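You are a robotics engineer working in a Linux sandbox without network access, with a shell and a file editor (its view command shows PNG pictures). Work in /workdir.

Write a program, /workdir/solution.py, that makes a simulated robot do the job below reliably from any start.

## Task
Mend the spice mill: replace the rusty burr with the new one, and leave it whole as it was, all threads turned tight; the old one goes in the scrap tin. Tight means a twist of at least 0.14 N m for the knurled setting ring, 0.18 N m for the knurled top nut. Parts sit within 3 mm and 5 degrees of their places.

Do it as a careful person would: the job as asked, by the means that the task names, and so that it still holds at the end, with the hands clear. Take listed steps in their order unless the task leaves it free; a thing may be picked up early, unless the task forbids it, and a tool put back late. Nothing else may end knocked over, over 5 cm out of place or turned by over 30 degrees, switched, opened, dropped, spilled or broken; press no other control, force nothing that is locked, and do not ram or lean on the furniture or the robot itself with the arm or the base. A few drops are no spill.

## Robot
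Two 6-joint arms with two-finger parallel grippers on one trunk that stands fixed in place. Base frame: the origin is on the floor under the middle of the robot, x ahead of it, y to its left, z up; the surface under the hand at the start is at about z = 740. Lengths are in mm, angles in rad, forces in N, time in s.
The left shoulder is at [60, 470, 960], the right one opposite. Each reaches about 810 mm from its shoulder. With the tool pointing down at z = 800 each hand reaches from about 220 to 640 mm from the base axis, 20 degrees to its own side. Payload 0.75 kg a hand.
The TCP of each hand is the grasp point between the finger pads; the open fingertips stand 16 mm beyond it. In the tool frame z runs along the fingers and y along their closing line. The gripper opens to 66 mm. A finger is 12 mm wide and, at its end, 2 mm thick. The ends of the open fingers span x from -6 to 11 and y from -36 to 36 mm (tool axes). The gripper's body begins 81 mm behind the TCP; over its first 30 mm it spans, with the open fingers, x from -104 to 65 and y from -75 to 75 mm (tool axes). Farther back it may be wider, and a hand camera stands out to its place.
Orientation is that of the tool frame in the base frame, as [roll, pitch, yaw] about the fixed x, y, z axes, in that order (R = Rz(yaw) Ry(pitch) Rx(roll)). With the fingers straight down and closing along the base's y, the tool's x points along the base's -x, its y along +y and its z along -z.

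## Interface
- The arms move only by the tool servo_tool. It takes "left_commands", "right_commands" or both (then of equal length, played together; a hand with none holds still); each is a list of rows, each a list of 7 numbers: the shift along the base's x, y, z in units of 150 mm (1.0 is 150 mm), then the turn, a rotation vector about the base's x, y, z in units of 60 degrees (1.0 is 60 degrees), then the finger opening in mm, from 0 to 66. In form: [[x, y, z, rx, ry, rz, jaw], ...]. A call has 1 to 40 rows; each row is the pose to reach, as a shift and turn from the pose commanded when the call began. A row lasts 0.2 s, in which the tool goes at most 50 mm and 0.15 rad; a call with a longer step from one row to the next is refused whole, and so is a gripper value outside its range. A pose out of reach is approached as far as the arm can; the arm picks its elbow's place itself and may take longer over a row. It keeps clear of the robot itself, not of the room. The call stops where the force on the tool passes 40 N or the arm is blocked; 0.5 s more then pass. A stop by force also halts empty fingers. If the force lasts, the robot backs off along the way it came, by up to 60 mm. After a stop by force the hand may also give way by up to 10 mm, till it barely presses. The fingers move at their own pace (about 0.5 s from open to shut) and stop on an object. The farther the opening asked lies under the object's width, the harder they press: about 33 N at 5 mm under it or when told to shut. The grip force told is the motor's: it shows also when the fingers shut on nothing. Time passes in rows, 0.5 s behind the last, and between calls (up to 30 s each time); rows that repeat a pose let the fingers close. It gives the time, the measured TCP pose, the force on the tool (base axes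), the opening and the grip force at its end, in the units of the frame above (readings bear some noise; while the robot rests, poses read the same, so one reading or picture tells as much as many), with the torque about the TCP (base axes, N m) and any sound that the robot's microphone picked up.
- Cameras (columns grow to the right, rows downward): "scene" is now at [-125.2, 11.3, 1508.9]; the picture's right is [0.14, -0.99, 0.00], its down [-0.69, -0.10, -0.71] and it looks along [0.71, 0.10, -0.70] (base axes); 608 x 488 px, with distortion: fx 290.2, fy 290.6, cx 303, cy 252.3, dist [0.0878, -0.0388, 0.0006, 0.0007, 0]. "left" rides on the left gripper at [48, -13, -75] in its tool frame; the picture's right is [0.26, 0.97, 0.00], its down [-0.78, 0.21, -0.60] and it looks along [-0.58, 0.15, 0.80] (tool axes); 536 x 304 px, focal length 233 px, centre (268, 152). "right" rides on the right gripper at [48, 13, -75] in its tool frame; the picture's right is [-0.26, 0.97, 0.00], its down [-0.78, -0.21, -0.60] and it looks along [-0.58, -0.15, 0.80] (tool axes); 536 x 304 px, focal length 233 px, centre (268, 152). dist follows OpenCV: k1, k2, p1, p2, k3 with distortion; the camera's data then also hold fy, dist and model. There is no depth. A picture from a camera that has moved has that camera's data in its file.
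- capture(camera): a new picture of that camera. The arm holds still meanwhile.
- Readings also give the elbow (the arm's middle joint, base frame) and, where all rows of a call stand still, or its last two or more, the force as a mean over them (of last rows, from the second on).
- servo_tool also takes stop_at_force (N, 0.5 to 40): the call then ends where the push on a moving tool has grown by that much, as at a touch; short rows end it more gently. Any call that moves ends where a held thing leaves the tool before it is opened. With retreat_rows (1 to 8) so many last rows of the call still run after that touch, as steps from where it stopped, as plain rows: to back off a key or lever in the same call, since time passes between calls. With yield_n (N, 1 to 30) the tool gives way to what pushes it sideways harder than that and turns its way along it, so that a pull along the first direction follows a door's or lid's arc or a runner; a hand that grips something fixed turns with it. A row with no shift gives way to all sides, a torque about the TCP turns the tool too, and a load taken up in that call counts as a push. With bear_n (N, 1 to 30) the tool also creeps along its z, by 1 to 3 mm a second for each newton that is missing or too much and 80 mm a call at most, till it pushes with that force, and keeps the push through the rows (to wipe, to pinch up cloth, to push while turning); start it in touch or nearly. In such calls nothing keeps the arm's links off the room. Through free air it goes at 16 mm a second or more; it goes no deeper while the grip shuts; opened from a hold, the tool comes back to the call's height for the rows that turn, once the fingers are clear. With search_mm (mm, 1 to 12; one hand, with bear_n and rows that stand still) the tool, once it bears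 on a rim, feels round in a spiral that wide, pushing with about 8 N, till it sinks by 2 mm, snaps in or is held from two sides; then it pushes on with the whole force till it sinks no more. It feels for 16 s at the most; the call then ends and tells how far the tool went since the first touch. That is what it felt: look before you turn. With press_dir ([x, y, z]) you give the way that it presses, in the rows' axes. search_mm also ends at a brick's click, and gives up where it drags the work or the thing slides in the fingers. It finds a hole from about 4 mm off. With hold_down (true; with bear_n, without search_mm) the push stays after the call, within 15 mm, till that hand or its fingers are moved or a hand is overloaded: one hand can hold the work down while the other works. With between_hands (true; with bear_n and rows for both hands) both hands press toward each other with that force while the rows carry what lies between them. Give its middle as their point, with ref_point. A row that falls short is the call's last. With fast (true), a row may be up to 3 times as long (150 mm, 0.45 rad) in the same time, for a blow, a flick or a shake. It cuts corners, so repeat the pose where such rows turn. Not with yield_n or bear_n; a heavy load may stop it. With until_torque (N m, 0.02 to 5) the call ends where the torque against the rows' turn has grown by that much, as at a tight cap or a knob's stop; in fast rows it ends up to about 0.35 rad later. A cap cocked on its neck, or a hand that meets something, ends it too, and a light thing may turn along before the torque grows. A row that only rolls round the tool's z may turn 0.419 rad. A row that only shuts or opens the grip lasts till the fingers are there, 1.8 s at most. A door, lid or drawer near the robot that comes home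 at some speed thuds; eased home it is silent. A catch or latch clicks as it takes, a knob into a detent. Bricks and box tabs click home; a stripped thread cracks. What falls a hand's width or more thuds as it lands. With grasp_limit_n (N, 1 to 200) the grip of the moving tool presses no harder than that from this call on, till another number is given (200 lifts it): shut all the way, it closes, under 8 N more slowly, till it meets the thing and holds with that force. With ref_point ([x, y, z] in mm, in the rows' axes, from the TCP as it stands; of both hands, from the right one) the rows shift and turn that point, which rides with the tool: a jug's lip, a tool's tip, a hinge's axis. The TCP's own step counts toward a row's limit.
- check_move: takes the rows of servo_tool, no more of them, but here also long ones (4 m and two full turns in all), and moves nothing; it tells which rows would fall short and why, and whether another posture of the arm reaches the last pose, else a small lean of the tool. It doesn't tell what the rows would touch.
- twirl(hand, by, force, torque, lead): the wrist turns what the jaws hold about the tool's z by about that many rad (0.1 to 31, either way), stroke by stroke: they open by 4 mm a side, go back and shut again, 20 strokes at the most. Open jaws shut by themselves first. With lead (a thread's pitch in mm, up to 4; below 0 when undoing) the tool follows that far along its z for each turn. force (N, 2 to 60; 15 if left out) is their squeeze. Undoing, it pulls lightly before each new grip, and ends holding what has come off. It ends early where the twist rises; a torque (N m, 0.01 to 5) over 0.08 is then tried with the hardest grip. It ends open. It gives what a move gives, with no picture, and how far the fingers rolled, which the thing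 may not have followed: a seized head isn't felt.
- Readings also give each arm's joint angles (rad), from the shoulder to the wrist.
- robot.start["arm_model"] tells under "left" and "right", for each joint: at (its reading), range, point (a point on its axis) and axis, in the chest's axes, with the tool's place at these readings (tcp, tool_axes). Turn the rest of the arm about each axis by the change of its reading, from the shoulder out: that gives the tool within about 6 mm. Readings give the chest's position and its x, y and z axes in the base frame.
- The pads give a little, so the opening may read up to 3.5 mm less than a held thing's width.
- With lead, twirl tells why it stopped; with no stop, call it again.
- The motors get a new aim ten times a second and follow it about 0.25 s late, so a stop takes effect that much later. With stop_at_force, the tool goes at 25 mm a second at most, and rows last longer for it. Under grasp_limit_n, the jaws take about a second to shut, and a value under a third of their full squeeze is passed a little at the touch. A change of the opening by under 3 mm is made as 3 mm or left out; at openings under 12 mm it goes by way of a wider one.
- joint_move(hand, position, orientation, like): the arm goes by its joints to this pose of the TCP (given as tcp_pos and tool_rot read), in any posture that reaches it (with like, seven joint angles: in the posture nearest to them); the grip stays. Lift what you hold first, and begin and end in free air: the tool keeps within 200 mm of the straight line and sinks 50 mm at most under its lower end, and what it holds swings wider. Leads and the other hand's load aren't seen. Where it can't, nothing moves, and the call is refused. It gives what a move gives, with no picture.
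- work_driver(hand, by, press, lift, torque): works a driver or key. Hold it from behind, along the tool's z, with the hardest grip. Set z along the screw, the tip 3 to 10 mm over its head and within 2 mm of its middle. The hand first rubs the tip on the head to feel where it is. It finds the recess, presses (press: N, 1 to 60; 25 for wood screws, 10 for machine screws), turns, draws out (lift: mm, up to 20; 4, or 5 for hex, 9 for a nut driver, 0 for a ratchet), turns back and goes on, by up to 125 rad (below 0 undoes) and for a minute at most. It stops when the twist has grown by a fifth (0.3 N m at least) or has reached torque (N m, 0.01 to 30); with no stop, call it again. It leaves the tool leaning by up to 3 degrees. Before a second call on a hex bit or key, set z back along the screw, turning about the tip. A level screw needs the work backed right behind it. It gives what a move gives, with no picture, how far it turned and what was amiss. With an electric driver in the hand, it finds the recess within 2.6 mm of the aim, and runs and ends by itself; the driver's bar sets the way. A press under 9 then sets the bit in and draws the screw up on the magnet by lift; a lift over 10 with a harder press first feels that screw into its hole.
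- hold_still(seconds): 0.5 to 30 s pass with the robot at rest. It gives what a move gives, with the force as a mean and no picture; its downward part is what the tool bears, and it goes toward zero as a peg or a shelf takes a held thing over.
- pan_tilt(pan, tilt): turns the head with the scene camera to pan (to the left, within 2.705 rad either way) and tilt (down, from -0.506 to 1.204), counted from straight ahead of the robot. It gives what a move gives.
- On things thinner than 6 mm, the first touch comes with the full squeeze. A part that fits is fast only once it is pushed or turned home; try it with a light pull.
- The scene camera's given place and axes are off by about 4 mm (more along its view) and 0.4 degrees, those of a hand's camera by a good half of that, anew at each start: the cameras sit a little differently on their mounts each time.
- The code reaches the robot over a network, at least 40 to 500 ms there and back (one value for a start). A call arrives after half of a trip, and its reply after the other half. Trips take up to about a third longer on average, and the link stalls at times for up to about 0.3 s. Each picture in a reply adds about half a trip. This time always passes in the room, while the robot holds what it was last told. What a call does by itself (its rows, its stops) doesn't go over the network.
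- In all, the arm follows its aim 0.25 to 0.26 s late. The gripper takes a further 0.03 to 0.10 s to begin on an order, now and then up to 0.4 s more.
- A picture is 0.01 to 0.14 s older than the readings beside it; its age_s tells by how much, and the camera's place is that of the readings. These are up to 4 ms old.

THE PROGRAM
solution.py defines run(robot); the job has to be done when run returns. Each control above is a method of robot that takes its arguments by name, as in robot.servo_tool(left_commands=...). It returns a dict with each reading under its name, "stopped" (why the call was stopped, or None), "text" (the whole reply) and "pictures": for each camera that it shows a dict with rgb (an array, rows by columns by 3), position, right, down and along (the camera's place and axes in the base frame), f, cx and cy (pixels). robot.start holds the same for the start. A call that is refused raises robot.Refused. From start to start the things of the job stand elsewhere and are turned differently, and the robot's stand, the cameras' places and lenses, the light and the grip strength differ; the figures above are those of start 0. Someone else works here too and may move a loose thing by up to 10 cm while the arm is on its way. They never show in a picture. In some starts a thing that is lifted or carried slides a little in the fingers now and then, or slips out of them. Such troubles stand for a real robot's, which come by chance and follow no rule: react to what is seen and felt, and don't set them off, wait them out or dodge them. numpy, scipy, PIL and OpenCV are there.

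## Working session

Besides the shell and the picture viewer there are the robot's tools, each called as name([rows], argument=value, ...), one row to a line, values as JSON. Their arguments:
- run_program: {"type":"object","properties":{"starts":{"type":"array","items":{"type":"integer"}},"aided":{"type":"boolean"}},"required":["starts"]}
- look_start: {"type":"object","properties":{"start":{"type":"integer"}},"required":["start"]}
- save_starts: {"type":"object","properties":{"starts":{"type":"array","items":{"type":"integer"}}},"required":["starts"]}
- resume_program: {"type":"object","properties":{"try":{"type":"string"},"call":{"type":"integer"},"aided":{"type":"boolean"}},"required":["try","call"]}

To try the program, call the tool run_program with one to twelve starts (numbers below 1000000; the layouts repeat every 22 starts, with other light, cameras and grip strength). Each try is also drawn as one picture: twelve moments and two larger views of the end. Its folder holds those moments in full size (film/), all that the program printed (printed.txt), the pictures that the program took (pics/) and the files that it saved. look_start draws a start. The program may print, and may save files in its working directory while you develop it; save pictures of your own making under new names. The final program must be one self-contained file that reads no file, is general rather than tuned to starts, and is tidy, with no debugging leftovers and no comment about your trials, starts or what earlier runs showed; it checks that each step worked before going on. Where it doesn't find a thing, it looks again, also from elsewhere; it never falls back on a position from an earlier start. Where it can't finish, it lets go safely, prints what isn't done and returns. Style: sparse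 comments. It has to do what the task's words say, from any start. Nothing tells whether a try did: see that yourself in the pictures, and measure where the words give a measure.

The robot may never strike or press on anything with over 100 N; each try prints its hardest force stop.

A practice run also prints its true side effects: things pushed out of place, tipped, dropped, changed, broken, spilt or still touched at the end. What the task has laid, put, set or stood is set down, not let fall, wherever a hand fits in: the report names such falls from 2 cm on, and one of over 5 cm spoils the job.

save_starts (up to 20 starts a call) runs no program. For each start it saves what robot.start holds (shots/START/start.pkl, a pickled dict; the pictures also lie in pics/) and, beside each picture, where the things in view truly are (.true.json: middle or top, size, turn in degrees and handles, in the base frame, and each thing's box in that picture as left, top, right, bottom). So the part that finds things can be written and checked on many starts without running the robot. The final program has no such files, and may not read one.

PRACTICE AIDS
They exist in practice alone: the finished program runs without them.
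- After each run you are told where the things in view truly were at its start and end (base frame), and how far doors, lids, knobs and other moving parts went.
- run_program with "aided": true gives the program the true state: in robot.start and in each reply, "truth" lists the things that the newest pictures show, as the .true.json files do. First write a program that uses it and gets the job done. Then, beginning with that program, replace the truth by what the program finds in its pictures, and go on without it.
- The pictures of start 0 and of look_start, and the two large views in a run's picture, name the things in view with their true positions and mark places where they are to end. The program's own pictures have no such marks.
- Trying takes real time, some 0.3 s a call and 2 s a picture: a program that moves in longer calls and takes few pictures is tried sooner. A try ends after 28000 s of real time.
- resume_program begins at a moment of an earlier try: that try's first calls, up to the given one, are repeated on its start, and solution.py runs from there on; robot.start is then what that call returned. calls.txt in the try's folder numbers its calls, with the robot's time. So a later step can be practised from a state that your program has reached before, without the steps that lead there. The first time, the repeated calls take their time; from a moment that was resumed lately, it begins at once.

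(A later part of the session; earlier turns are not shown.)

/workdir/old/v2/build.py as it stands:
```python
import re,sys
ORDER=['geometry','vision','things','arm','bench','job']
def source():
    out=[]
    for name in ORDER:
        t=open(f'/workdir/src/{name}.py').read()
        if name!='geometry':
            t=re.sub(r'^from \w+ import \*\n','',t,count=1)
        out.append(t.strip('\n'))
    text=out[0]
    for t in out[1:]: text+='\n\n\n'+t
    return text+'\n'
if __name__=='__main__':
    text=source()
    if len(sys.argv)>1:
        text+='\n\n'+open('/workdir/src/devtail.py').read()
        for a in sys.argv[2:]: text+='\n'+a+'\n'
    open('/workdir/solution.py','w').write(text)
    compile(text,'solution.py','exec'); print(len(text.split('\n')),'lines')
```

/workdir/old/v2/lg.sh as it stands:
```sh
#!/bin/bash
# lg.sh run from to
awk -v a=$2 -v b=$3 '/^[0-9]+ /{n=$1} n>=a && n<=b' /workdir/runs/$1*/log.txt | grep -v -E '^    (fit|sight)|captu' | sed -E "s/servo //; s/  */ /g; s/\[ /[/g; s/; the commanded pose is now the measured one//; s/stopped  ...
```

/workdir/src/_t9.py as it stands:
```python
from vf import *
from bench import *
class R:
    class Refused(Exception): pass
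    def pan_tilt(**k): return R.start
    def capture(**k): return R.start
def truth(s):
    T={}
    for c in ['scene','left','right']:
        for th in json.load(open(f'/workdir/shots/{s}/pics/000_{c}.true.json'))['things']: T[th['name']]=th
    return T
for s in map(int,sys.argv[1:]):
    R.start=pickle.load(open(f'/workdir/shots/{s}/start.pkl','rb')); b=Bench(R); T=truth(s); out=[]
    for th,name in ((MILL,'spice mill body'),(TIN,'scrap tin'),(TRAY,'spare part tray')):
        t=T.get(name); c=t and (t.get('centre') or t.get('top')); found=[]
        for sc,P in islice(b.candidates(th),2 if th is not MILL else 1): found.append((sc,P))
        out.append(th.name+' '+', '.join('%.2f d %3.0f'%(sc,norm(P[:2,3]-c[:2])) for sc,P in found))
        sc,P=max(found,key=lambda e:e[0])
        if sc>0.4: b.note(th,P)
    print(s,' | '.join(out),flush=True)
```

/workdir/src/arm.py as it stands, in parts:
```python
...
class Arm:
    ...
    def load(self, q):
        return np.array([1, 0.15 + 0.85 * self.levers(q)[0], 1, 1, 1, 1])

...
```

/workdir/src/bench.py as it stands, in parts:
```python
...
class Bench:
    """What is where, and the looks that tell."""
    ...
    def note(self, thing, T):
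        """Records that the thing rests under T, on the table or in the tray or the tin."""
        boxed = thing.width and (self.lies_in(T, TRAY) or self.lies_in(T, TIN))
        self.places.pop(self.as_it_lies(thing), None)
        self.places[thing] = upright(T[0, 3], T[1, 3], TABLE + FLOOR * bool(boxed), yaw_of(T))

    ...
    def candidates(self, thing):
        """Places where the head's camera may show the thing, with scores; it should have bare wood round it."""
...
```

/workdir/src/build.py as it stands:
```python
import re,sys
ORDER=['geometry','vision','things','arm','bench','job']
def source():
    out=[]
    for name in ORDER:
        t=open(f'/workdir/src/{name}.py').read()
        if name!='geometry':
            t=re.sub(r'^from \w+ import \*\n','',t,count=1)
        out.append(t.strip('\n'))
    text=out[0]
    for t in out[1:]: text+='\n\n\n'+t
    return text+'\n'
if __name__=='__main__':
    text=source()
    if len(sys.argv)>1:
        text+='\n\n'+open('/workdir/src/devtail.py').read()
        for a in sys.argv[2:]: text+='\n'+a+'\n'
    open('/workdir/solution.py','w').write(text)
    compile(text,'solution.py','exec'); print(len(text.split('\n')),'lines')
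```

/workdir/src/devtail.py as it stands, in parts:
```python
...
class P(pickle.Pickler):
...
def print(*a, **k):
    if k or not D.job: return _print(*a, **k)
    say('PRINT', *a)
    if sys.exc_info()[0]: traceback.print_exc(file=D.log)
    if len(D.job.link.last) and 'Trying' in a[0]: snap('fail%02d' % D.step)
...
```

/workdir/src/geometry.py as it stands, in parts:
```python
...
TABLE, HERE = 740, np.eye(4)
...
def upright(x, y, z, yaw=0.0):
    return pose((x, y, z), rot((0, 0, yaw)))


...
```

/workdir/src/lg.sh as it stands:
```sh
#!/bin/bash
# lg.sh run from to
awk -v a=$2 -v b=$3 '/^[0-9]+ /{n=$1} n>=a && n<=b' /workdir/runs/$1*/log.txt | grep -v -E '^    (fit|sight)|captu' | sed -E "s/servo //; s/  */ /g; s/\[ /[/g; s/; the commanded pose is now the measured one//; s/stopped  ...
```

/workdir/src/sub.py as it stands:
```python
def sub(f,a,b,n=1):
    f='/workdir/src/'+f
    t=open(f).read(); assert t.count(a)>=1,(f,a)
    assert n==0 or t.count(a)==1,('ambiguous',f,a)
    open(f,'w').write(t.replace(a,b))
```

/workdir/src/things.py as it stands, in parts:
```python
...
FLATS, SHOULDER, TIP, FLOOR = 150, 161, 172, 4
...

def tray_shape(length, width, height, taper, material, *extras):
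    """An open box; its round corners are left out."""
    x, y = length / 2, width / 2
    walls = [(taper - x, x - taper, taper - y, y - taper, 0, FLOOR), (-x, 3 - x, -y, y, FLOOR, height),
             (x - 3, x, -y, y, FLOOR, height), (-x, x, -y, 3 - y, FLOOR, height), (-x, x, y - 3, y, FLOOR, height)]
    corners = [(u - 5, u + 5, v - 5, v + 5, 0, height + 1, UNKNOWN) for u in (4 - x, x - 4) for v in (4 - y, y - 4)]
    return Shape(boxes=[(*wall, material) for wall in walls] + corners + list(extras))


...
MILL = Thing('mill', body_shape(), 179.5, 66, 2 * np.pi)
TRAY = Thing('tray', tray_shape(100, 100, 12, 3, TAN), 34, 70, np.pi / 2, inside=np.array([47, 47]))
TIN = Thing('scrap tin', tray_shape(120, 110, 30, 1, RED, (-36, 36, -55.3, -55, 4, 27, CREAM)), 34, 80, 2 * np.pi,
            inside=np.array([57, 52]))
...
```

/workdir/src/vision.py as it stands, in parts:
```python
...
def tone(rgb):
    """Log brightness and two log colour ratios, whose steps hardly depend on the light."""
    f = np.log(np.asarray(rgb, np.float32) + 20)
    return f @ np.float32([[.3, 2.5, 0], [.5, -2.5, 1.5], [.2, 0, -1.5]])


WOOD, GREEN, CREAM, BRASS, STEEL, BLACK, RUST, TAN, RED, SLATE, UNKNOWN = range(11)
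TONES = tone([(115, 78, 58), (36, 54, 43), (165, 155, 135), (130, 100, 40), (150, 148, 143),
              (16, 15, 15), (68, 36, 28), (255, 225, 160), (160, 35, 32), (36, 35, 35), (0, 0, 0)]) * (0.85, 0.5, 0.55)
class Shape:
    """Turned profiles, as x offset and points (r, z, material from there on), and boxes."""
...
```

View /workdir/tmp/m.png

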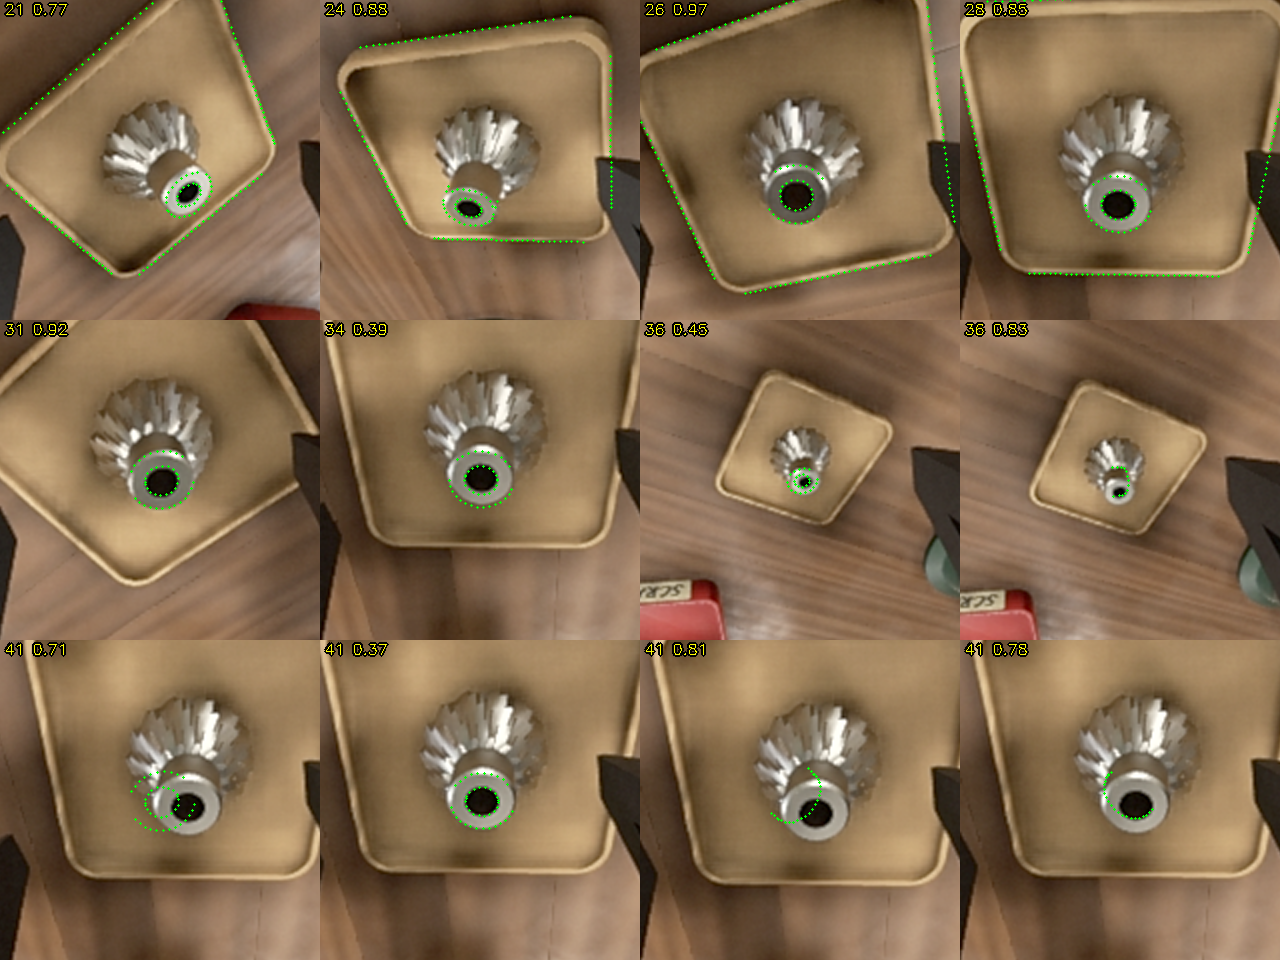

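```bash
cd /workdir/src; python - <<'EOF'
from sub import sub
sub('things.py','''def tray_shape(length, width, height, taper, material, *extras):
    """An open box; its round corners are left out."""
    x, y = length / 2, width / 2
    walls = [(taper - x, x - taper, taper - y, y - taper, 0, FLOOR), (-x, 3 - x, -y, y, FLOOR, height),
             (x - 3, x, -y, y, FLOOR, height), (-x, x, -y, 3 - y, FLOOR, height), (-x, x, y - 3, y, FLOOR, height)]
    corners = [(u - 5, u + 5, v - 5, v + 5, 0, height + 1, UNKNOWN) for u in (4 - x, x - 4) for v in (4 - y, y - 4)]
    return Shape(boxes=[(*wall, material) for wall in walls] + corners + list(extras))
''','''def tray_shape(length, width, height, taper, wall, floor, *extras):
    """An open box; its round corners are left out."""
    x, y = length / 2, width / 2
    sides = (-x, 3 - x, -y, y), (x - 3, x, -y, y), (-x, x, -y, 3 - y), (-x, x, y - 3, y)
    corners = [(u - 5, u + 5, v - 5, v + 5, 0, height + 1, UNKNOWN) for u in (4 - x, x - 4) for v in (4 - y, y - 4)]
    return Shape(boxes=[(taper - x, x - taper, taper - y, y - taper, 0, FLOOR, floor), *corners, *extras,
                        *((*side, FLOOR, height, wall) for side in sides)])
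''')
sub('things.py','tray_shape(100, 100, 12, 3, TAN)','tray_shape(100, 100, 12, 3, TAN, UNKNOWN)')
sub('things.py','tray_shape(120, 110, 30, 1, RED, (','tray_shape(120, 110, 30, 1, RED, RED, (')
EOF
(timeout 550 python _t9.py $(seq 100 109) > /workdir/tmp/a.txt 2>&1 & timeout 550 python _t9.py $(seq 110 119) > /workdir/tmp/b.txt 2>&1; wait); cat /workdir/tmp/a.txt /workdir/tmp/b.txt | cut -d'|' -f3 | tr '\n' ';'; cd ..; python src/build.py dev
```

```text
 tray 0.86 d  10, 0.32 d 532; tray 0.94 d  18, 0.94 d  18; tray 0.85 d   6, 0.00 d 556; tray 0.84 d  13, 0.42 d 407; tray 0.67 d   1, 0.67 d   1; tray 0.92 d  13, 0.32 d 226; tray 0.92 d   6, 0.69 d 377; tray 0.87 d   6, 0.87 d   6; tray 0.29 d 317, 0.68 d   6; tray 0.72 d  18, 0.72 d  18; tray 0.23 d 285, 0.87 d   4; tray 0.86 d   9, 0.00 d 602; tray 0.28 d 526, 0.33 d 579; tray 0.71 d  10, 0.00 d 592; tray 0.93 d   7, 0.60 d 490; tray 0.81 d   6, 0.81 d   6; tray 0.92 d  16, 0.47 d 508; tray 0.74 d  10, 0.36 d 469; tray 0.92 d   6, 0.00 d 466; tray 0.82 d  12, 0.82 d  12;1735 lines
```

run_program(starts=[42], aided=true)

```text
start 42: the program ran to its end; ended at 1062 s after 623 calls; force stops 0; side effects: none; picture: runs/036_start42/film.png
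truly, at the start (base frame, mm): spice mill body middle [460.0, 74.0, 826.0], turned -118.0 degrees; new burr middle [435.0, -139.0, 761.0], turned -92.0 degrees; mill hopper middle [461.0, 74.0, 850.0], turned -118.0 degrees; mill crank middle [480.0, 109.0, 907.0], turned -118.0 degrees; knurled setting ring middle [461.0, 74.0, 884.0], turned -118.0 degrees; knurled top nut middle [461.0, 74.0, 910.0], turned -118.0 degrees; rusty burr middle [461.0, 74.0, 827.0], turned -118.0 degrees; scrap tin top [658.0, -183.0, 744.0], turned -64.0 degrees; spare part tray middle [435.0, -139.0, 746.0], turned -92.0 degrees
truly, at the end (base frame, mm): spice mill body middle [460.0, 74.0, 826.0], turned -118.0 degrees; new burr middle [460.0, 74.0, 827.0], turned -68.0 degrees; mill hopper middle [325.0, 162.0, 768.0], turned -129.0 degrees; mill crank middle [502.0, 289.0, 756.0], turned -96.0 degrees; knurled setting ring middle [295.0, -4.0, 746.0], turned 4.0 degrees; knurled top nut middle [372.0, 263.0, 749.0], turned -162.0 degrees; rusty burr middle [663.0, -180.0, 761.0], turned 172.0 degrees; scrap tin top [658.0, -183.0, 744.0], turned -64.0 degrees; small yellow t-shirt middle [612.0, 491.0, 774.0], its own corners (two of the hem, then the upper outer ends) [[612.0, 422.0, 742.0], [612.0, 479.0, 741.0], [706.0, 520.0, 741.0], [530.0, 432.0, 745.0]], the middle of its top edge [617.0, 582.0, 741.0], 21% lying open; spare part tray middle [435.0, -139.0, 746.0], turned -92.0 degrees
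#476 792s PRINT Trying to fit the hopper: the hopper seems to be turned.
#521 869s PRINT Trying to fit the hopper: the hopper could not be measured.
#537 899s PRINT Trying to fit the hopper: the hopper could not be measured.
#553 929s PRINT Trying to fit the hopper: the hopper could not be measured.
#569 959s PRINT Trying to fit the hopper: the hopper could not be measured.
#585 991s PRINT Trying to fit the hopper: the hopper could not be measured.
#601 1021s PRINT Trying to fit the hopper: the hopper could not be measured.
#617 1054s PRINT Trying to fit the hopper: the hopper could not be measured.
#623 1062s PRINT Not done: fit the hopper; fit the setting ring; fit the crank; fit the top nut; set the crank straight.
```

```bash
cd /workdir/src; grep -v "== step" /workdir/runs/036_start42/out.txt | sed -n 1,95p | cut -c1-210; python vf.py 036_start42 495 521 130
```

```text
#4 9s scene mill [462.6 77.2 740.0] yaw -120.1 tilt 0.0 TRUE#4 [460.0, 74.0] foot 740.0 yaw -118.0 tilt 0
#6 18s scene scrap tin [662.9 -182.3 740.0] yaw -66.3 tilt 0.0 TRUE#6 [658.0, -183.0] foot 0 yaw -64.0 tilt None
#8 23s scene tray [439.8 -136.8 740.0] yaw -2.3 tilt 0.0 TRUE#8 [435.0, -139.0] foot 740.0 yaw -92.0 tilt 0
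#28 54s located tray [440.4 -137.2 740.0] yaw 0.8 tilt 0.0 TRUE#28 [435.0, -139.0] foot 740.0 yaw -92.0 tilt 0 
#34 61s located new burr [439.8 -137.3 744.0] yaw 0.8 tilt 0.0 TRUE#34 [435.0, -139.0] foot 744.0 yaw -92.0 tilt 0 
#43 74s touch right error -0.5 F [-2.9 -2.7 15.6] lag 13.4
#43 74s    mount [-0.76 -1.9  -4.61] was [-0.75 -1.63 -4.96]
#64 124s located mill [464.0 75.5 740.0] yaw -118.2 tilt 0.0 TRUE#64 [460.0, 74.0] foot 740.0 yaw -118.0 tilt 0 rel opper 0  ring 0 crank 0 p nut 0
#71 136s touch left error 1.4 F [ 1.9 -2.4  5.3] lag 0.1
#71 136s    mount [-0.6   1.11 -5.88] was [-0.63  0.35 -4.8 ]
#77 145s located mill [463.9 75.6 740.0] yaw -118.4 tilt 0.0 TRUE#77 [460.0, 74.0] foot 740.0 yaw -118.0 tilt 0 rel opper 0  ring 0 crank 0 p nut 0
#86 159s located mill [463.9 75.5 740.0] yaw -118.4 tilt 0.0 TRUE#86 [460.0, 74.0] foot 740.0 yaw -118.0 tilt 0 rel opper 0  ring 0 crank 0 p nut 0
#86 159s measure hopper like 0.81 [0.0 0.1 81.9] yaw -0.5 tilt 0.1 TRUE#86 [461.0, 74.0] foot 822.0 yaw -118.0 tilt 0
#86 159s measure crank like 0.88 [0.0 -0.0 149.9] yaw -0.1 tilt 0.0 TRUE#86 [480.0, 109.0] foot 890.0 yaw -118.0 tilt 0
#89 168s inspected [463.9 75.5 740.0] yaw -118.7 tilt 0.0 hopper -0.2 crank 0.2 match 0.81 TRUE#89 [460.0, 74.0] foot 740.0 yaw -118.0 tilt 0 rel opper 0  ring 0 crank 0 p nut 0
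#171 314s loose True
#174 316s spot top nut [375.0 265.0 740.0] yaw -157.3 tilt 0.0
#177 322s grip top nut shift [ 0.85 -0.07  0.54] turn [-0.02  0.33  0.  ] now [378.1 264.0 758.5] yaw -158.9 tilt 1.2 TRUE#177 [373.0, 263.0] foot 760.0 yaw -159.0 tilt 1
#183 330s located top nut [377.3 264.1 740.0] yaw -161.2 tilt 0.0 TRUE#183 [372.0, 263.0] foot 740.0 yaw -162.0 tilt 0 
#190 341s located mill [463.8 74.3 740.0] yaw -118.3 tilt 0.0 TRUE#190 [460.0, 74.0] foot 740.0 yaw -118.0 tilt 0 rel opper 0  ring 0 crank 0
#190 341s measure hopper like 0.80 [-0.1 0.1 82.0] yaw -4.2 tilt 0.1 TRUE#190 [460.0, 73.0] foot 822.0 yaw -118.0 tilt 0
#193 348s inspected [463.8 74.3 740.0] yaw -118.8 tilt 0.0 hopper -3.6 crank 0.8 match 0.74 TRUE#193 [460.0, 74.0] foot 740.0 yaw -118.0 tilt 0 rel opper 0  ring 0 crank 0
#205 366s spot crank [499.8 250.3 740.0] yaw -97.4 tilt 0.0
#209 372s grip crank shift [-0.67  0.11  0.4 ] turn [ 0.57 -7.52 -3.27] now [501.8 249.7 758.9] yaw -95.6 tilt 7.9 TRUE#209 [501.0, 291.0] foot 739.0 yaw -96.0 tilt 14
#214 378s located crank [503.0 252.6 740.0] yaw -96.9 tilt 0.0 TRUE#214 [502.0, 289.0] foot 740.0 yaw -96.0 tilt 0 
#220 387s located mill [464.0 74.3 740.0] yaw -116.1 tilt 0.0 TRUE#220 [460.0, 74.0] foot 740.0 yaw -118.0 tilt 0 rel opper 0  ring 0
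#220 387s measure hopper like 0.81 [-0.0 0.1 81.6] yaw -3.1 tilt 0.1 TRUE#220 [460.0, 73.0] foot 822.0 yaw -118.0 tilt 0
#223 394s inspected [464.0 74.3 740.0] yaw -120.2 tilt 0.0 hopper 0.9 match 0.87 TRUE#223 [460.0, 74.0] foot 740.0 yaw -118.0 tilt 0 rel opper 0  ring 0
#261 464s loose True
#264 467s spot setting ring [300.0 0.0 740.0] yaw 170.5 tilt 0.0
#268 473s grip setting ring shift [ 1.88 -0.04 -0.51] turn [-0.2  -1.33 -0.  ] now [298.5 -3.6 759.2] yaw 169.3 tilt 0.8 TRUE#268 [295.0, -4.0] foot 759.0 yaw 5.0 tilt 2
#273 479s located setting ring [298.8 -3.0 740.0] yaw 167.5 tilt 0.0 TRUE#273 [295.0, -4.0] foot 740.0 yaw 4.0 tilt 0 
#280 490s located mill [464.0 74.0 740.0] yaw -119.8 tilt 0.0 TRUE#280 [460.0, 74.0] foot 740.0 yaw -118.0 tilt 0 rel opper 0
#280 490s measure hopper like 0.79 [0.0 0.1 81.9] yaw 0.7 tilt 0.1 TRUE#280 [460.0, 73.0] foot 822.0 yaw -118.0 tilt 0
#283 497s inspected [464.0 74.0 740.0] yaw -119.8 tilt 0.0 hopper 0.7 match 0.87 TRUE#283 [460.0, 74.0] foot 740.0 yaw -118.0 tilt 0 rel opper 0
#294 515s spot hopper [375.0 400.0 740.0] yaw -88.0 tilt 0.0
#298 522s grip hopper shift [ 2.38 -0.3  -0.14] turn [-0.07  0.54 -0.08] now [375.1 400.4 759.0] yaw -88.8 tilt 0.3 TRUE#298 [366.0, 397.0] foot 760.0 yaw -88.0 tilt 0
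#304 530s located hopper [378.0 398.7 740.0] yaw -86.8 tilt 0.0 TRUE#304 [369.0, 396.0] foot 740.0 yaw -86.0 tilt 0 
#310 539s located mill [464.7 74.8 740.0] yaw -119.8 tilt 0.0 TRUE#310 [460.0, 74.0] foot 740.0 yaw -118.0 tilt 0 rel 
#313 544s inspected [464.7 74.8 740.0] yaw -119.5 tilt 0.0  match 0.90 TRUE#313 [460.0, 74.0] foot 740.0 yaw -118.0 tilt 0 rel 
#322 557s spot rusty burr [315.0 110.0 740.0] yaw -126.0 tilt 0.0
#326 563s grip rusty burr shift [ 2.25 -0.29  1.14] turn [-0.35  1.56  0.  ] now [314.3 110.9 756.7] yaw -126.6 tilt 1.3 TRUE#326 [310.0, 107.0] foot 758.0 yaw -123.0 tilt 1
#332 570s located rusty burr [318.2 104.7 740.0] yaw -126.9 tilt 0.0 TRUE#332 [313.0, 104.0] foot 740.0 yaw -123.0 tilt 0 
#336 577s scene scrap tin [662.9 -182.3 740.0] yaw -66.2 tilt 0.0 TRUE#336 [658.0, -183.0] foot 0 yaw -64.0 tilt None
#341 586s located scrap tin [665.1 -177.6 740.0] yaw -62.6 tilt 0.0 TRUE#341 [658.0, -183.0] foot 740.0 yaw -64.0 tilt 0 
#346 594s located rusty burr [317.1 104.0 740.0] yaw -126.9 tilt 0.0 TRUE#346 [313.0, 104.0] foot 740.0 yaw -123.0 tilt 0 
#352 605s spot rusty burr [665.1 -177.6 744.0] yaw -62.6 tilt 0.0
#356 612s grip rusty burr shift [-0.06 -1.04 -0.96] turn [-0.42  1.08  0.  ] now [661.0 -179.9 754.3] yaw -170.6 tilt 3.0 TRUE#356 [654.0, -184.0] foot 750.0 yaw -168.0 tilt 2
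#361 618s located rusty burr [670.5 -176.5 744.0] yaw -174.8 tilt 0.0 TRUE#361 [663.0, -180.0] foot 744.0 yaw 172.0 tilt 0 
#364 622s located scrap tin [664.9 -177.3 740.0] yaw -62.2 tilt 0.0 TRUE#364 [658.0, -183.0] foot 740.0 yaw -64.0 tilt 0 
#368 629s located tray [441.5 -137.9 740.0] yaw 0.3 tilt 0.0 TRUE#368 [435.0, -139.0] foot 740.0 yaw -92.0 tilt 0 
#372 633s located new burr [439.4 -138.3 744.0] yaw 0.8 tilt 0.0 TRUE#372 [435.0, -139.0] foot 744.0 yaw -92.0 tilt 0 
#381 645s spot new burr [315.0 110.0 740.0] yaw -94.8 tilt 0.0
#385 652s grip new burr shift [-2.49 -0.57  0.02] turn [-1.    0.2   0.01] now [318.9 109.0 757.8] yaw 21.4 tilt 3.6 TRUE#385 [316.0, 109.0] foot 757.0 yaw -72.0 tilt 3
#390 658s located new burr [318.5 108.6 740.0] yaw 18.0 tilt 0.0 TRUE#390 [316.0, 111.0] foot 740.0 yaw -75.0 tilt 0 
#397 672s located mill [464.8 75.8 740.0] yaw -119.5 tilt 0.0 TRUE#397 [460.0, 74.0] foot 740.0 yaw -118.0 tilt 0 rel 
#400 676s inspected [464.8 75.8 740.0] yaw -119.5 tilt 0.0  match 0.83 TRUE#400 [460.0, 74.0] foot 740.0 yaw -118.0 tilt 0 rel 
#404 681s NOT sighted new burr like 0.01
#411 692s recognise True new burr TRUE#411 [351.0, 165.0] foot 740.0 yaw -72.0 tilt 0
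#411 692s hand search new burr [355.6 165.7 740.0] yaw -0.0 tilt 0.0 TRUE#411 [351.0, 165.0] foot 740.0 yaw -72.0 tilt 0
#415 697s located new burr [355.5 167.3 740.0] yaw 0.1 tilt 0.0 TRUE#415 [351.0, 165.0] foot 740.0 yaw -72.0 tilt 0 
#425 711s grip new burr shift [ 1.15 -0.36  0.42] turn [-0.71 -1.1   0.  ] now [462.4 76.3 935.2] yaw 1.9 tilt 0.8 TRUE#425 [461.0, 72.0] foot 933.0 yaw -66.0 tilt 0
#425 711s held sight mill like 0.99 [464.5 75.8 740.0] yaw -119.5 tilt 0.0
#430 718s blocked at 172.1
#432 724s feel True height 145.1
#435 728s slid down new burr height error -2.8 F [-1.3  1.9  6.7]
#442 738s located mill [464.9 76.0 740.0] yaw -119.5 tilt 0.0 TRUE#442 [460.0, 74.0] foot 740.0 yaw -118.0 tilt 0 rel 
#445 743s inspected [464.9 76.0 740.0] yaw -119.8 tilt 0.0  match 0.88 TRUE#445 [460.0, 74.0] foot 740.0 yaw -118.0 tilt 0 rel 
#451 752s located hopper [376.9 398.8 740.0] yaw -86.7 tilt 0.0 TRUE#451 [369.0, 396.0] foot 740.0 yaw -86.0 tilt 0 
#459 765s grip hopper shift [0.55 0.07 1.  ] turn [-0.05  0.34  0.17] now [462.7 81.4 890.2] yaw -119.4 tilt 1.9 TRUE#459 [457.0, 79.0] foot 892.0 yaw -119.0 tilt 1
#459 765s held sight mill like 0.82 [465.3 75.7 740.0] yaw -119.8 tilt 0.0
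#466 776s slid down hopper height error -0.2 F [ 1.3 -0.5  9.1]
#473 784s located mill [464.0 75.5 740.0] yaw -123.3 tilt 0.0 TRUE#473 [460.0, 74.0] foot 740.0 yaw -118.0 tilt 0 rel opper -6
#473 784s measure hopper like 0.80 [-0.1 0.1 81.8] yaw -0.9 tilt 0.1 TRUE#473 [460.0, 74.0] foot 822.0 yaw -124.0 tilt 0
#476 792s inspected [464.0 75.5 740.0] yaw -118.2 tilt 0.0 hopper -6.1 match 0.87 TRUE#476 [460.0, 74.0] foot 740.0 yaw -118.0 tilt 0 rel opper -6
#476 792s measure hopper like 0.79 [0.1 0.2 81.6] yaw -5.9 tilt 0.2 TRUE#476 [460.0, 74.0] foot 822.0 yaw -124.0 tilt 0
#476 792s PRINT Trying to fit the hopper: the hopper seems to be turned.
#484 802s located mill [463.9 75.5 740.0] yaw -118.3 tilt 0.0 TRUE#484 [460.0, 74.0] foot 740.0 yaw -118.0 tilt 0 rel opper -6
#484 802s measure hopper like 0.81 [0.0 0.1 82.0] yaw -6.4 tilt 0.0 TRUE#484 [460.0, 74.0] foot 822.0 yaw -124.0 tilt 0
#487 809s inspected [463.9 75.5 740.0] yaw -118.8 tilt 0.0 hopper -5.9 match 0.92 TRUE#487 [460.0, 74.0] foot 740.0 yaw -118.0 tilt 0 rel opper -6
#498 826s spot hopper [330.0 165.0 740.0] yaw -130.1 tilt 0.0
#502 833s grip hopper shift [ 2.38 -0.04  3.85] turn [-0.08  1.15 -2.72] now [332.2 167.3 759.0] yaw -128.2 tilt 1.6 TRUE#502 [325.0, 163.0] foot 757.0 yaw -128.0 tilt 1
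#507 839s located hopper [330.6 165.6 740.0] yaw -129.9 tilt 0.0 TRUE#507 [325.0, 162.0] foot 740.0 yaw -129.0 tilt 0 
#509 842s NOT sighted hopper like 0.32
#512 846s hand search hopper [331.9 165.5 740.0] yaw -128.7 tilt 0.0 TRUE#512 [325.0, 162.0] foot 740.0 yaw -129.0 tilt 0
#515 856s NOT sighted hopper like 0.35
#518 860s hand search hopper [332.1 165.6 740.0] yaw -128.8 tilt 0.0 TRUE#518 [325.0, 162.0] foot 740.0 yaw -129.0 tilt 0
#521 869s NOT sighted hopper like 0.33
#521 869s PRINT Trying to fit the hopper: the hopper could not be measured.
#525 873s NOT sighted hopper like 0.35
#528 877s hand search hopper [332.4 165.6 740.0] yaw -128.6 tilt 0.0 TRUE#528 [325.0, 162.0] foot 740.0 yaw -129.0 tilt 0
#531 886s NOT sighted hopper like 0.34
#534 890s hand search hopper [332.0 165.7 740.0] yaw -128.6 tilt 0.0 TRUE#534 [325.0, 162.0] foot 740.0 yaw -129.0 tilt 0
#537 899s NOT sighted hopper like 0.34
#537 899s PRINT Trying to fit the hopper: the hopper could not be measured.
```

View /workdir/tmp/m.png

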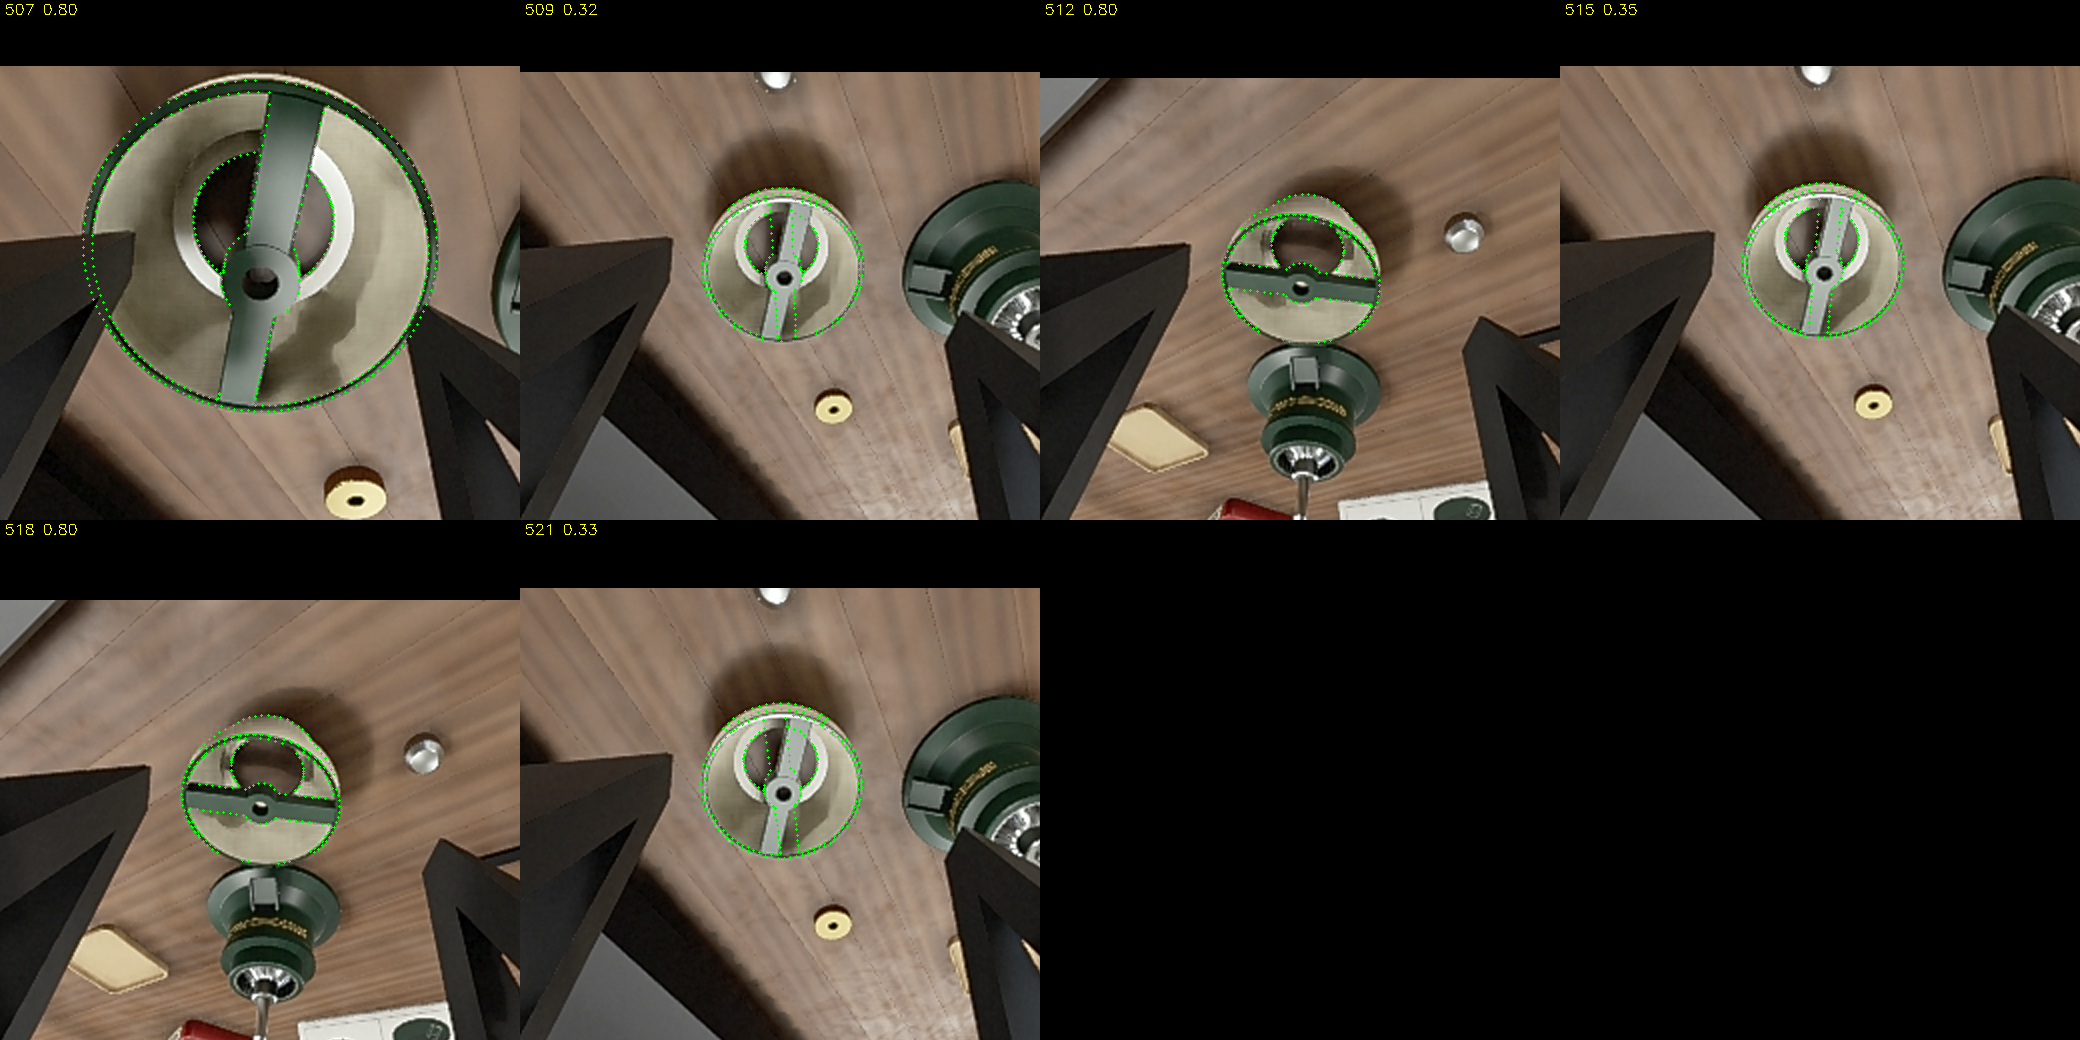

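```bash
cd /workdir/src; ./lg.sh 036_start42 451 476 200; grep -n -A3 -E "^(509|512|515) " /workdir/runs/036_start42/log.txt | cut -c1-160
```

```text
 * #451 752s located hopper [376.9 398.8 740.0] yaw -86.7 TRUE#451 [369.0, 396.0] foot 740.0 yaw -86.0 tilt 0 
452 754.4 l 4 p [378.4 395.9 838.9] j6 -1.28 F [-1.8 0.4 0.5] Tz 0.02 o 42.1
453 755.7 l 3 p [378.1 396. 797.7] j6 -1.28 F [0.2 -0.3 0.5] Tz -0.01 o 42.1
454 756.9 l 3 p [378. 396.1 791.3] j6 -1.28 F [0.6 -0.2 1.2] Tz -0.02 o 42.1
455 758.2 l 2 p [378.1 395.8 791.2] j6 -1.28 F [0.6 -0.5 -0.4] Tz 0.01 o 23.4
 shut miss [-1. 0.46 -1.16]
456 760.5 l 8 p [376.8 396.9 992.3] j6 -1.29 F [0.4 0.4 -2.2] Tz -0.01 o 23.4
457 763.9 l 13 p [464.2 73.2 988.6] j6 -1.32 F [1.1 -0.3 -2. ] Tz 0.04 o 23.4
458 765.2 l 3 p [461.8 77.2 942.3] j6 -1.32 F [-3.4 3.2 -2.4] Tz 0.03 o 23.4
 * #459 765s grip hopper shift [0.55 0.07 1. ] turn [-0.05 0.34 0.17] now [462.7 81.4 890.2] yaw -119.4 tilt 1.9 TRUE#459 [457.0, 79.0] foot 892.0 yaw -119.0 tilt 1
 * #459 765s held sight mill like 0.82 [465.3 75.7 740.0] yaw -119.8
460 767.2 l 3 p [463.3 75.1 923.3] j6 -1.34 F [4.8 -4.4 -1. ] Tz 0.01 o 23.4
461 768.5 l 3 p [462.7 73.2 926.6] j6 -1.34 F [0. -0.3 -3.1] Tz 0.02 o 23.4
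462 769.8 l 3 p [463.4 72.3 926.3] j6 -1.34 F [-0.1 -1. -2.6] Tz 0.01 o 23.4
463 771.5 l 5 p [463.3 74.5 911.3] j6 -1.34 F [1.9 -1. -1.5] Tz -0.01 o 23.4
464 772.9 l 4 p [463.3 74. 906.3] j6 -1.34 F [1.5 -2.6 -1.3] Tz 0.0 o 23.4
465 774.2 l 3 p [463.4 74. 889.4] j6 -1.34 F [-0.1 -0.3 -1. ] Tz 0.0 o 23.4
466 775.7 l 4 p [463.1 73.9 874. ] j6 -1.34 F [1.3 -0.5 9.1] Tz 0.06 o 23.4
 * #466 776s slid down hopper height error -0.2 F [1.3 -0.5 9.1]
467 777.0 l 2 p [462.4 74.3 873.9] j6 -1.34 F [-0.4 -1.2 1.1] Tz 0.01 o 42.5
468 778.8 l 5 p [463.1 72.5 954.7] j6 -1.34 F [2.9 -2.6 -1.3] Tz 0.01 o 42.5
469 780.9 l 6 p [462. 95.1 970.4] j6 -1.14 F [-0.1 -0.7 -1.2] Tz -0.05 o 65.9
471 783.5 l 6 p [464.1 94.8 977.7] j6 1.09 F [2.5 -2.3 0.1] Tz -0.05 o 65.9
472 784.5 l 2 p [443.9 74.3 974. ] j6 1.10 F [0.3 -0.1 0.5] Tz -0.05 o 65.9
 * #473 784s located mill [464.0 75.5 740.0] yaw -123.3 TRUE#473 [460.0, 74.0] foot 740.0 yaw -118.0 tilt 0 rel opper -6
 * #473 784s measure hopper like 0.80 [-0.1 0.1 81.8] yaw -0.9 tilt 0.1 TRUE#473 [460.0, 74.0] foot 822.0 yaw -124.0 tilt 0
474 789.8 l 9 p [372.1 136.6 960.2] j6 0.22 F [2.5 -3.2 0.4] Tz 0.05 o 65.9
475 791.5 l 5 p [373.7 135.8 881.6] j6 0.22 F [-0.2 0. 0.6] Tz 0.02 o 65.9
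 * #476 792s inspected [464.0 75.5 740.0] yaw -118.2 hopper -6.1 match 0.87 TRUE#476 [460.0, 74.0] foot 740.0 yaw -118.0 tilt 0 rel opper -6
 * #476 792s measure hopper like 0.79 [0.1 0.2 81.6] yaw -5.9 tilt 0.2 TRUE#476 [460.0, 74.0] foot 822.0 yaw -124.0 tilt 0
 * #476 792s PRINT Trying to fit the hopper: the hopper seems to be turned.
Traceback (most recent call last):
 File "solution.py", line 1562, in attempt
 step[0](*step[1:])
 ~~~~~~~^^^^^^^^^^^
 File "solution.py", line 1495, in put_on
 self.refit(HOPPER, 'seems to be turned')
 ~~~~~~~~~~^^^^^^^^^^^^^^^^^^^^^^^^^^^^^^
 File "solution.py", line 1476, in refit
 raise Trouble(f'the {part.name} {fault}')
<run_path>.Trouble: the hopper seems to be turned
 * #476 792s == step 11 fit the hopper wall 1013
789:509 842.0 captu l 0 {'camera': 'left'} p [370.8 245.  996.3] j6 -1.67 F [ 0.4  0.3 -1.3] Tz 0.05 o 65.9
790-    fit r 27 swing 0.25 cpu 0.5 ('like 0.32 score 0.32', '[331.4 167.4 742.1] yaw -114.8 tilt 0.3')
791-  * #509 842s NOT sighted hopper like 0.32
792-    sight False misfit 0.0
--
795:512 846.3 captu l 0 {'camera': 'left'} p [249.3 258.4 978.7] j6 -0.01 F [ 1.3 -1.5  0.1] Tz -0.03 o 65.9
796-    fit r 150 swing 1.57 cpu 6.2 ('like 0.80 score 0.80', '[331.9 165.5 740.9] yaw -128.7 tilt 0.4')
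797-  * #512 846s hand search hopper [331.9 165.5 740.0] yaw -128.7 tilt 0.0 TRUE#512 [325.0, 162.0] foot 740.0 yaw -129.0 tilt 0
798-513 854.3 servo l 5  p [247.2 258.6 978.6] j6 -1.65 F [-0.4 -0.1  0.4] Tz 0.04 o 65.9
--
800:515 856.0 captu l 0 {'camera': 'left'} p [371.  245.2 995.3] j6 -1.67 F [-1.4  2.  -0.9] Tz -0.05 o 65.9
801-    fit r 33 swing 0.90 cpu 0.8 ('like 0.35 score 0.35', '[331.4 167.5 742.5] yaw -122.2 tilt 0.5')
802-  * #515 856s NOT sighted hopper like 0.35
803-    sight False misfit 0.0
```

```bash
cd /workdir/src; for d in /workdir/runs/027_start*; do echo $(basename $d) $(grep -E "rel opper" $d/out.txt | sed -E 's/.*rel //' | awk '{print $2}' | uniq | tr '\n' ' '); done
cat > _t10.py <<'EOF'
from vf import *
import vision, things
from bench import *
class R:
    class Refused(Exception): pass
    def pan_tilt(**k): return R.start
    def capture(**k): return R.start
def truth(s):
    T={}
    for c in ['scene','left','right']:
        for th in json.load(open(f'/workdir/shots/{s}/pics/000_{c}.true.json'))['things']: T[th['name']]=th
    return T
TRAY.shape=tray_shape(100, 100, 12, 3, TAN, TAN)
for s in map(int,sys.argv[1:]):
    R.start=pickle.load(open(f'/workdir/shots/{s}/start.pkl','rb')); b=Bench(R); T=truth(s); out=[]
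    for th,name in ((MILL,'spice mill body'),(TIN,'scrap tin')):
        t=T.get(name)
        if t: c=t.get('centre') or t.get('top'); b.note(th,upright(c[0]+4,c[1]+2,TABLE,np.radians(t['yaw'])))
    c=T['spare part tray']['centre']
    for rgb in (255,225,160),(225,185,120),(200,160,100):
        vision.TONES[TAN]=tone([rgb])[0]*(0.85,0.5,0.55)
        found=list(islice(b.candidates(TRAY),2))
        out.append(', '.join('%.2f%s'%(sc,' ' if norm(P[:2,3]-c[:2])<30 else 'X') for sc,P in found))
    print(s,' | '.join(out),flush=True)
EOF
(timeout 550 python _t10.py $(seq 0 21) > /workdir/tmp/a.txt 2>&1 & timeout 550 python _t10.py $(seq 100 119) > /workdir/tmp/b.txt 2>&1; wait); paste /workdir/tmp/a.txt /workdir/tmp/b.txt
```

```text
027_start19
027_start20
027_start21
027_start22
027_start23
027_start24
027_start25
027_start26
027_start27
027_start28
027_start29
027_start38
0 0.91 , 0.40X | 0.95 , 0.43X | 0.95 , 0.42X	100 0.87 , 0.35X | 0.92 , 0.34X | 0.96 , 0.34X
1 0.86 , 0.14X | 0.92 , 0.16X | 0.96 , 0.16X	101 0.92 , 0.52X | 0.98 , 0.51X | 1.00 , 0.23X
2 0.84 , 0.34X | 0.90 , 0.36X | 0.95 , 0.34X	102 0.85 , 0.00X | 0.89 , 0.00X | 0.93 , 0.12X
3 0.93 , 0.46X | 0.97 , 0.00X | 0.99 , 0.00X	103 0.85 , 0.71X | 0.92 , 0.73X | 0.94 , 0.74X
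4 0.88 , 0.41X | 0.92 , 0.07X | 0.96 , 0.09X	104 0.75 , 0.00X | 0.83 , 0.00X | 0.88 , 0.46X
5 0.90 , 0.34X | 0.94 , 0.31X | 0.97 , 0.33X	105 0.96 , 0.29X | 0.99 , 0.29X | 0.96 , 0.33X
6 0.85 , 0.34X | 0.88 , 0.34X | 0.90 , 0.34X	106 0.92 , 0.31X | 0.97 , 0.32X | 0.98 , 0.40X
7 0.85 , 0.10X | 0.92 , 0.11X | 0.97 , 0.11X	107 0.89 , 0.57X | 0.93 , 0.57X | 0.90 , 0.64X
8 0.89 , 0.00X | 0.95 , 0.00X | 0.98 , 0.00X	108 0.74 , 0.29X | 0.82 , 0.28X | 0.87 , 0.29X
9 0.84 , 0.32X | 0.87 , 0.24X | 0.91 , 0.35X	109 0.72 , 0.43X | 0.73 , 0.63X | 0.75 , 0.62X
10 0.89 , 0.00X | 0.93 , 0.00X | 0.95 , 0.00X	110 0.88 , 0.26X | 0.93 , 0.26X | 0.95 , 0.40X
11 0.90 , 0.00X | 0.95 , 0.00X | 0.97 , 0.00X	111 0.92 , 0.00X | 0.96 , 0.00X | 0.97 , 0.00X
12 0.86 , 0.40X | 0.92 , 0.41X | 0.96 , 0.42X	112 0.87 , 0.25X | 0.92 , 0.26X | 0.91 , 0.26X
13 0.93 , 0.46X | 0.98 , 0.49X | 0.98 , 0.49X	113 0.83 , 0.00X | 0.88 , 0.00X | 0.91 , 0.00X
14 0.85 , 0.85  | 0.88 , 0.09X | 0.89 , 0.09X	114 0.93 , 0.60X | 0.99 , 0.62X | 1.00 , 0.65X
15 0.87 , 0.64X | 0.95 , 0.73X | 0.97 , 0.74X	115 0.91 , 0.25X | 0.95 , 0.00X | 0.94 , 0.00X
16 0.73 , 0.00X | 0.78 , 0.00X | 0.83 , 0.00X	116 0.92 , 0.61X | 0.96 , 0.62X | 0.99 , 0.62X
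17 0.98 , 0.29X | 1.00 , 0.32X | 1.00 , 0.30X	117 0.39X, 0.84  | 0.89 , 0.40X | 0.93 , 0.40X
18 0.98 , 0.15X | 1.00 , 0.16X | 1.00 , 0.21X	118 0.93 , 0.34X | 0.97 , 0.36X | 0.98 , 0.36X
19 0.90 , 0.00X | 0.98 , 0.00X | 1.00 , 0.00X	119 0.90 , 0.13X | 0.94 , 0.13X | 0.97 , 0.12X
20 0.83 , 0.26X | 0.89 , 0.27X | 0.95 , 0.27X	
21 0.80 , 0.41X | 0.82 , 0.43X | 0.85 , 0.36X	
```

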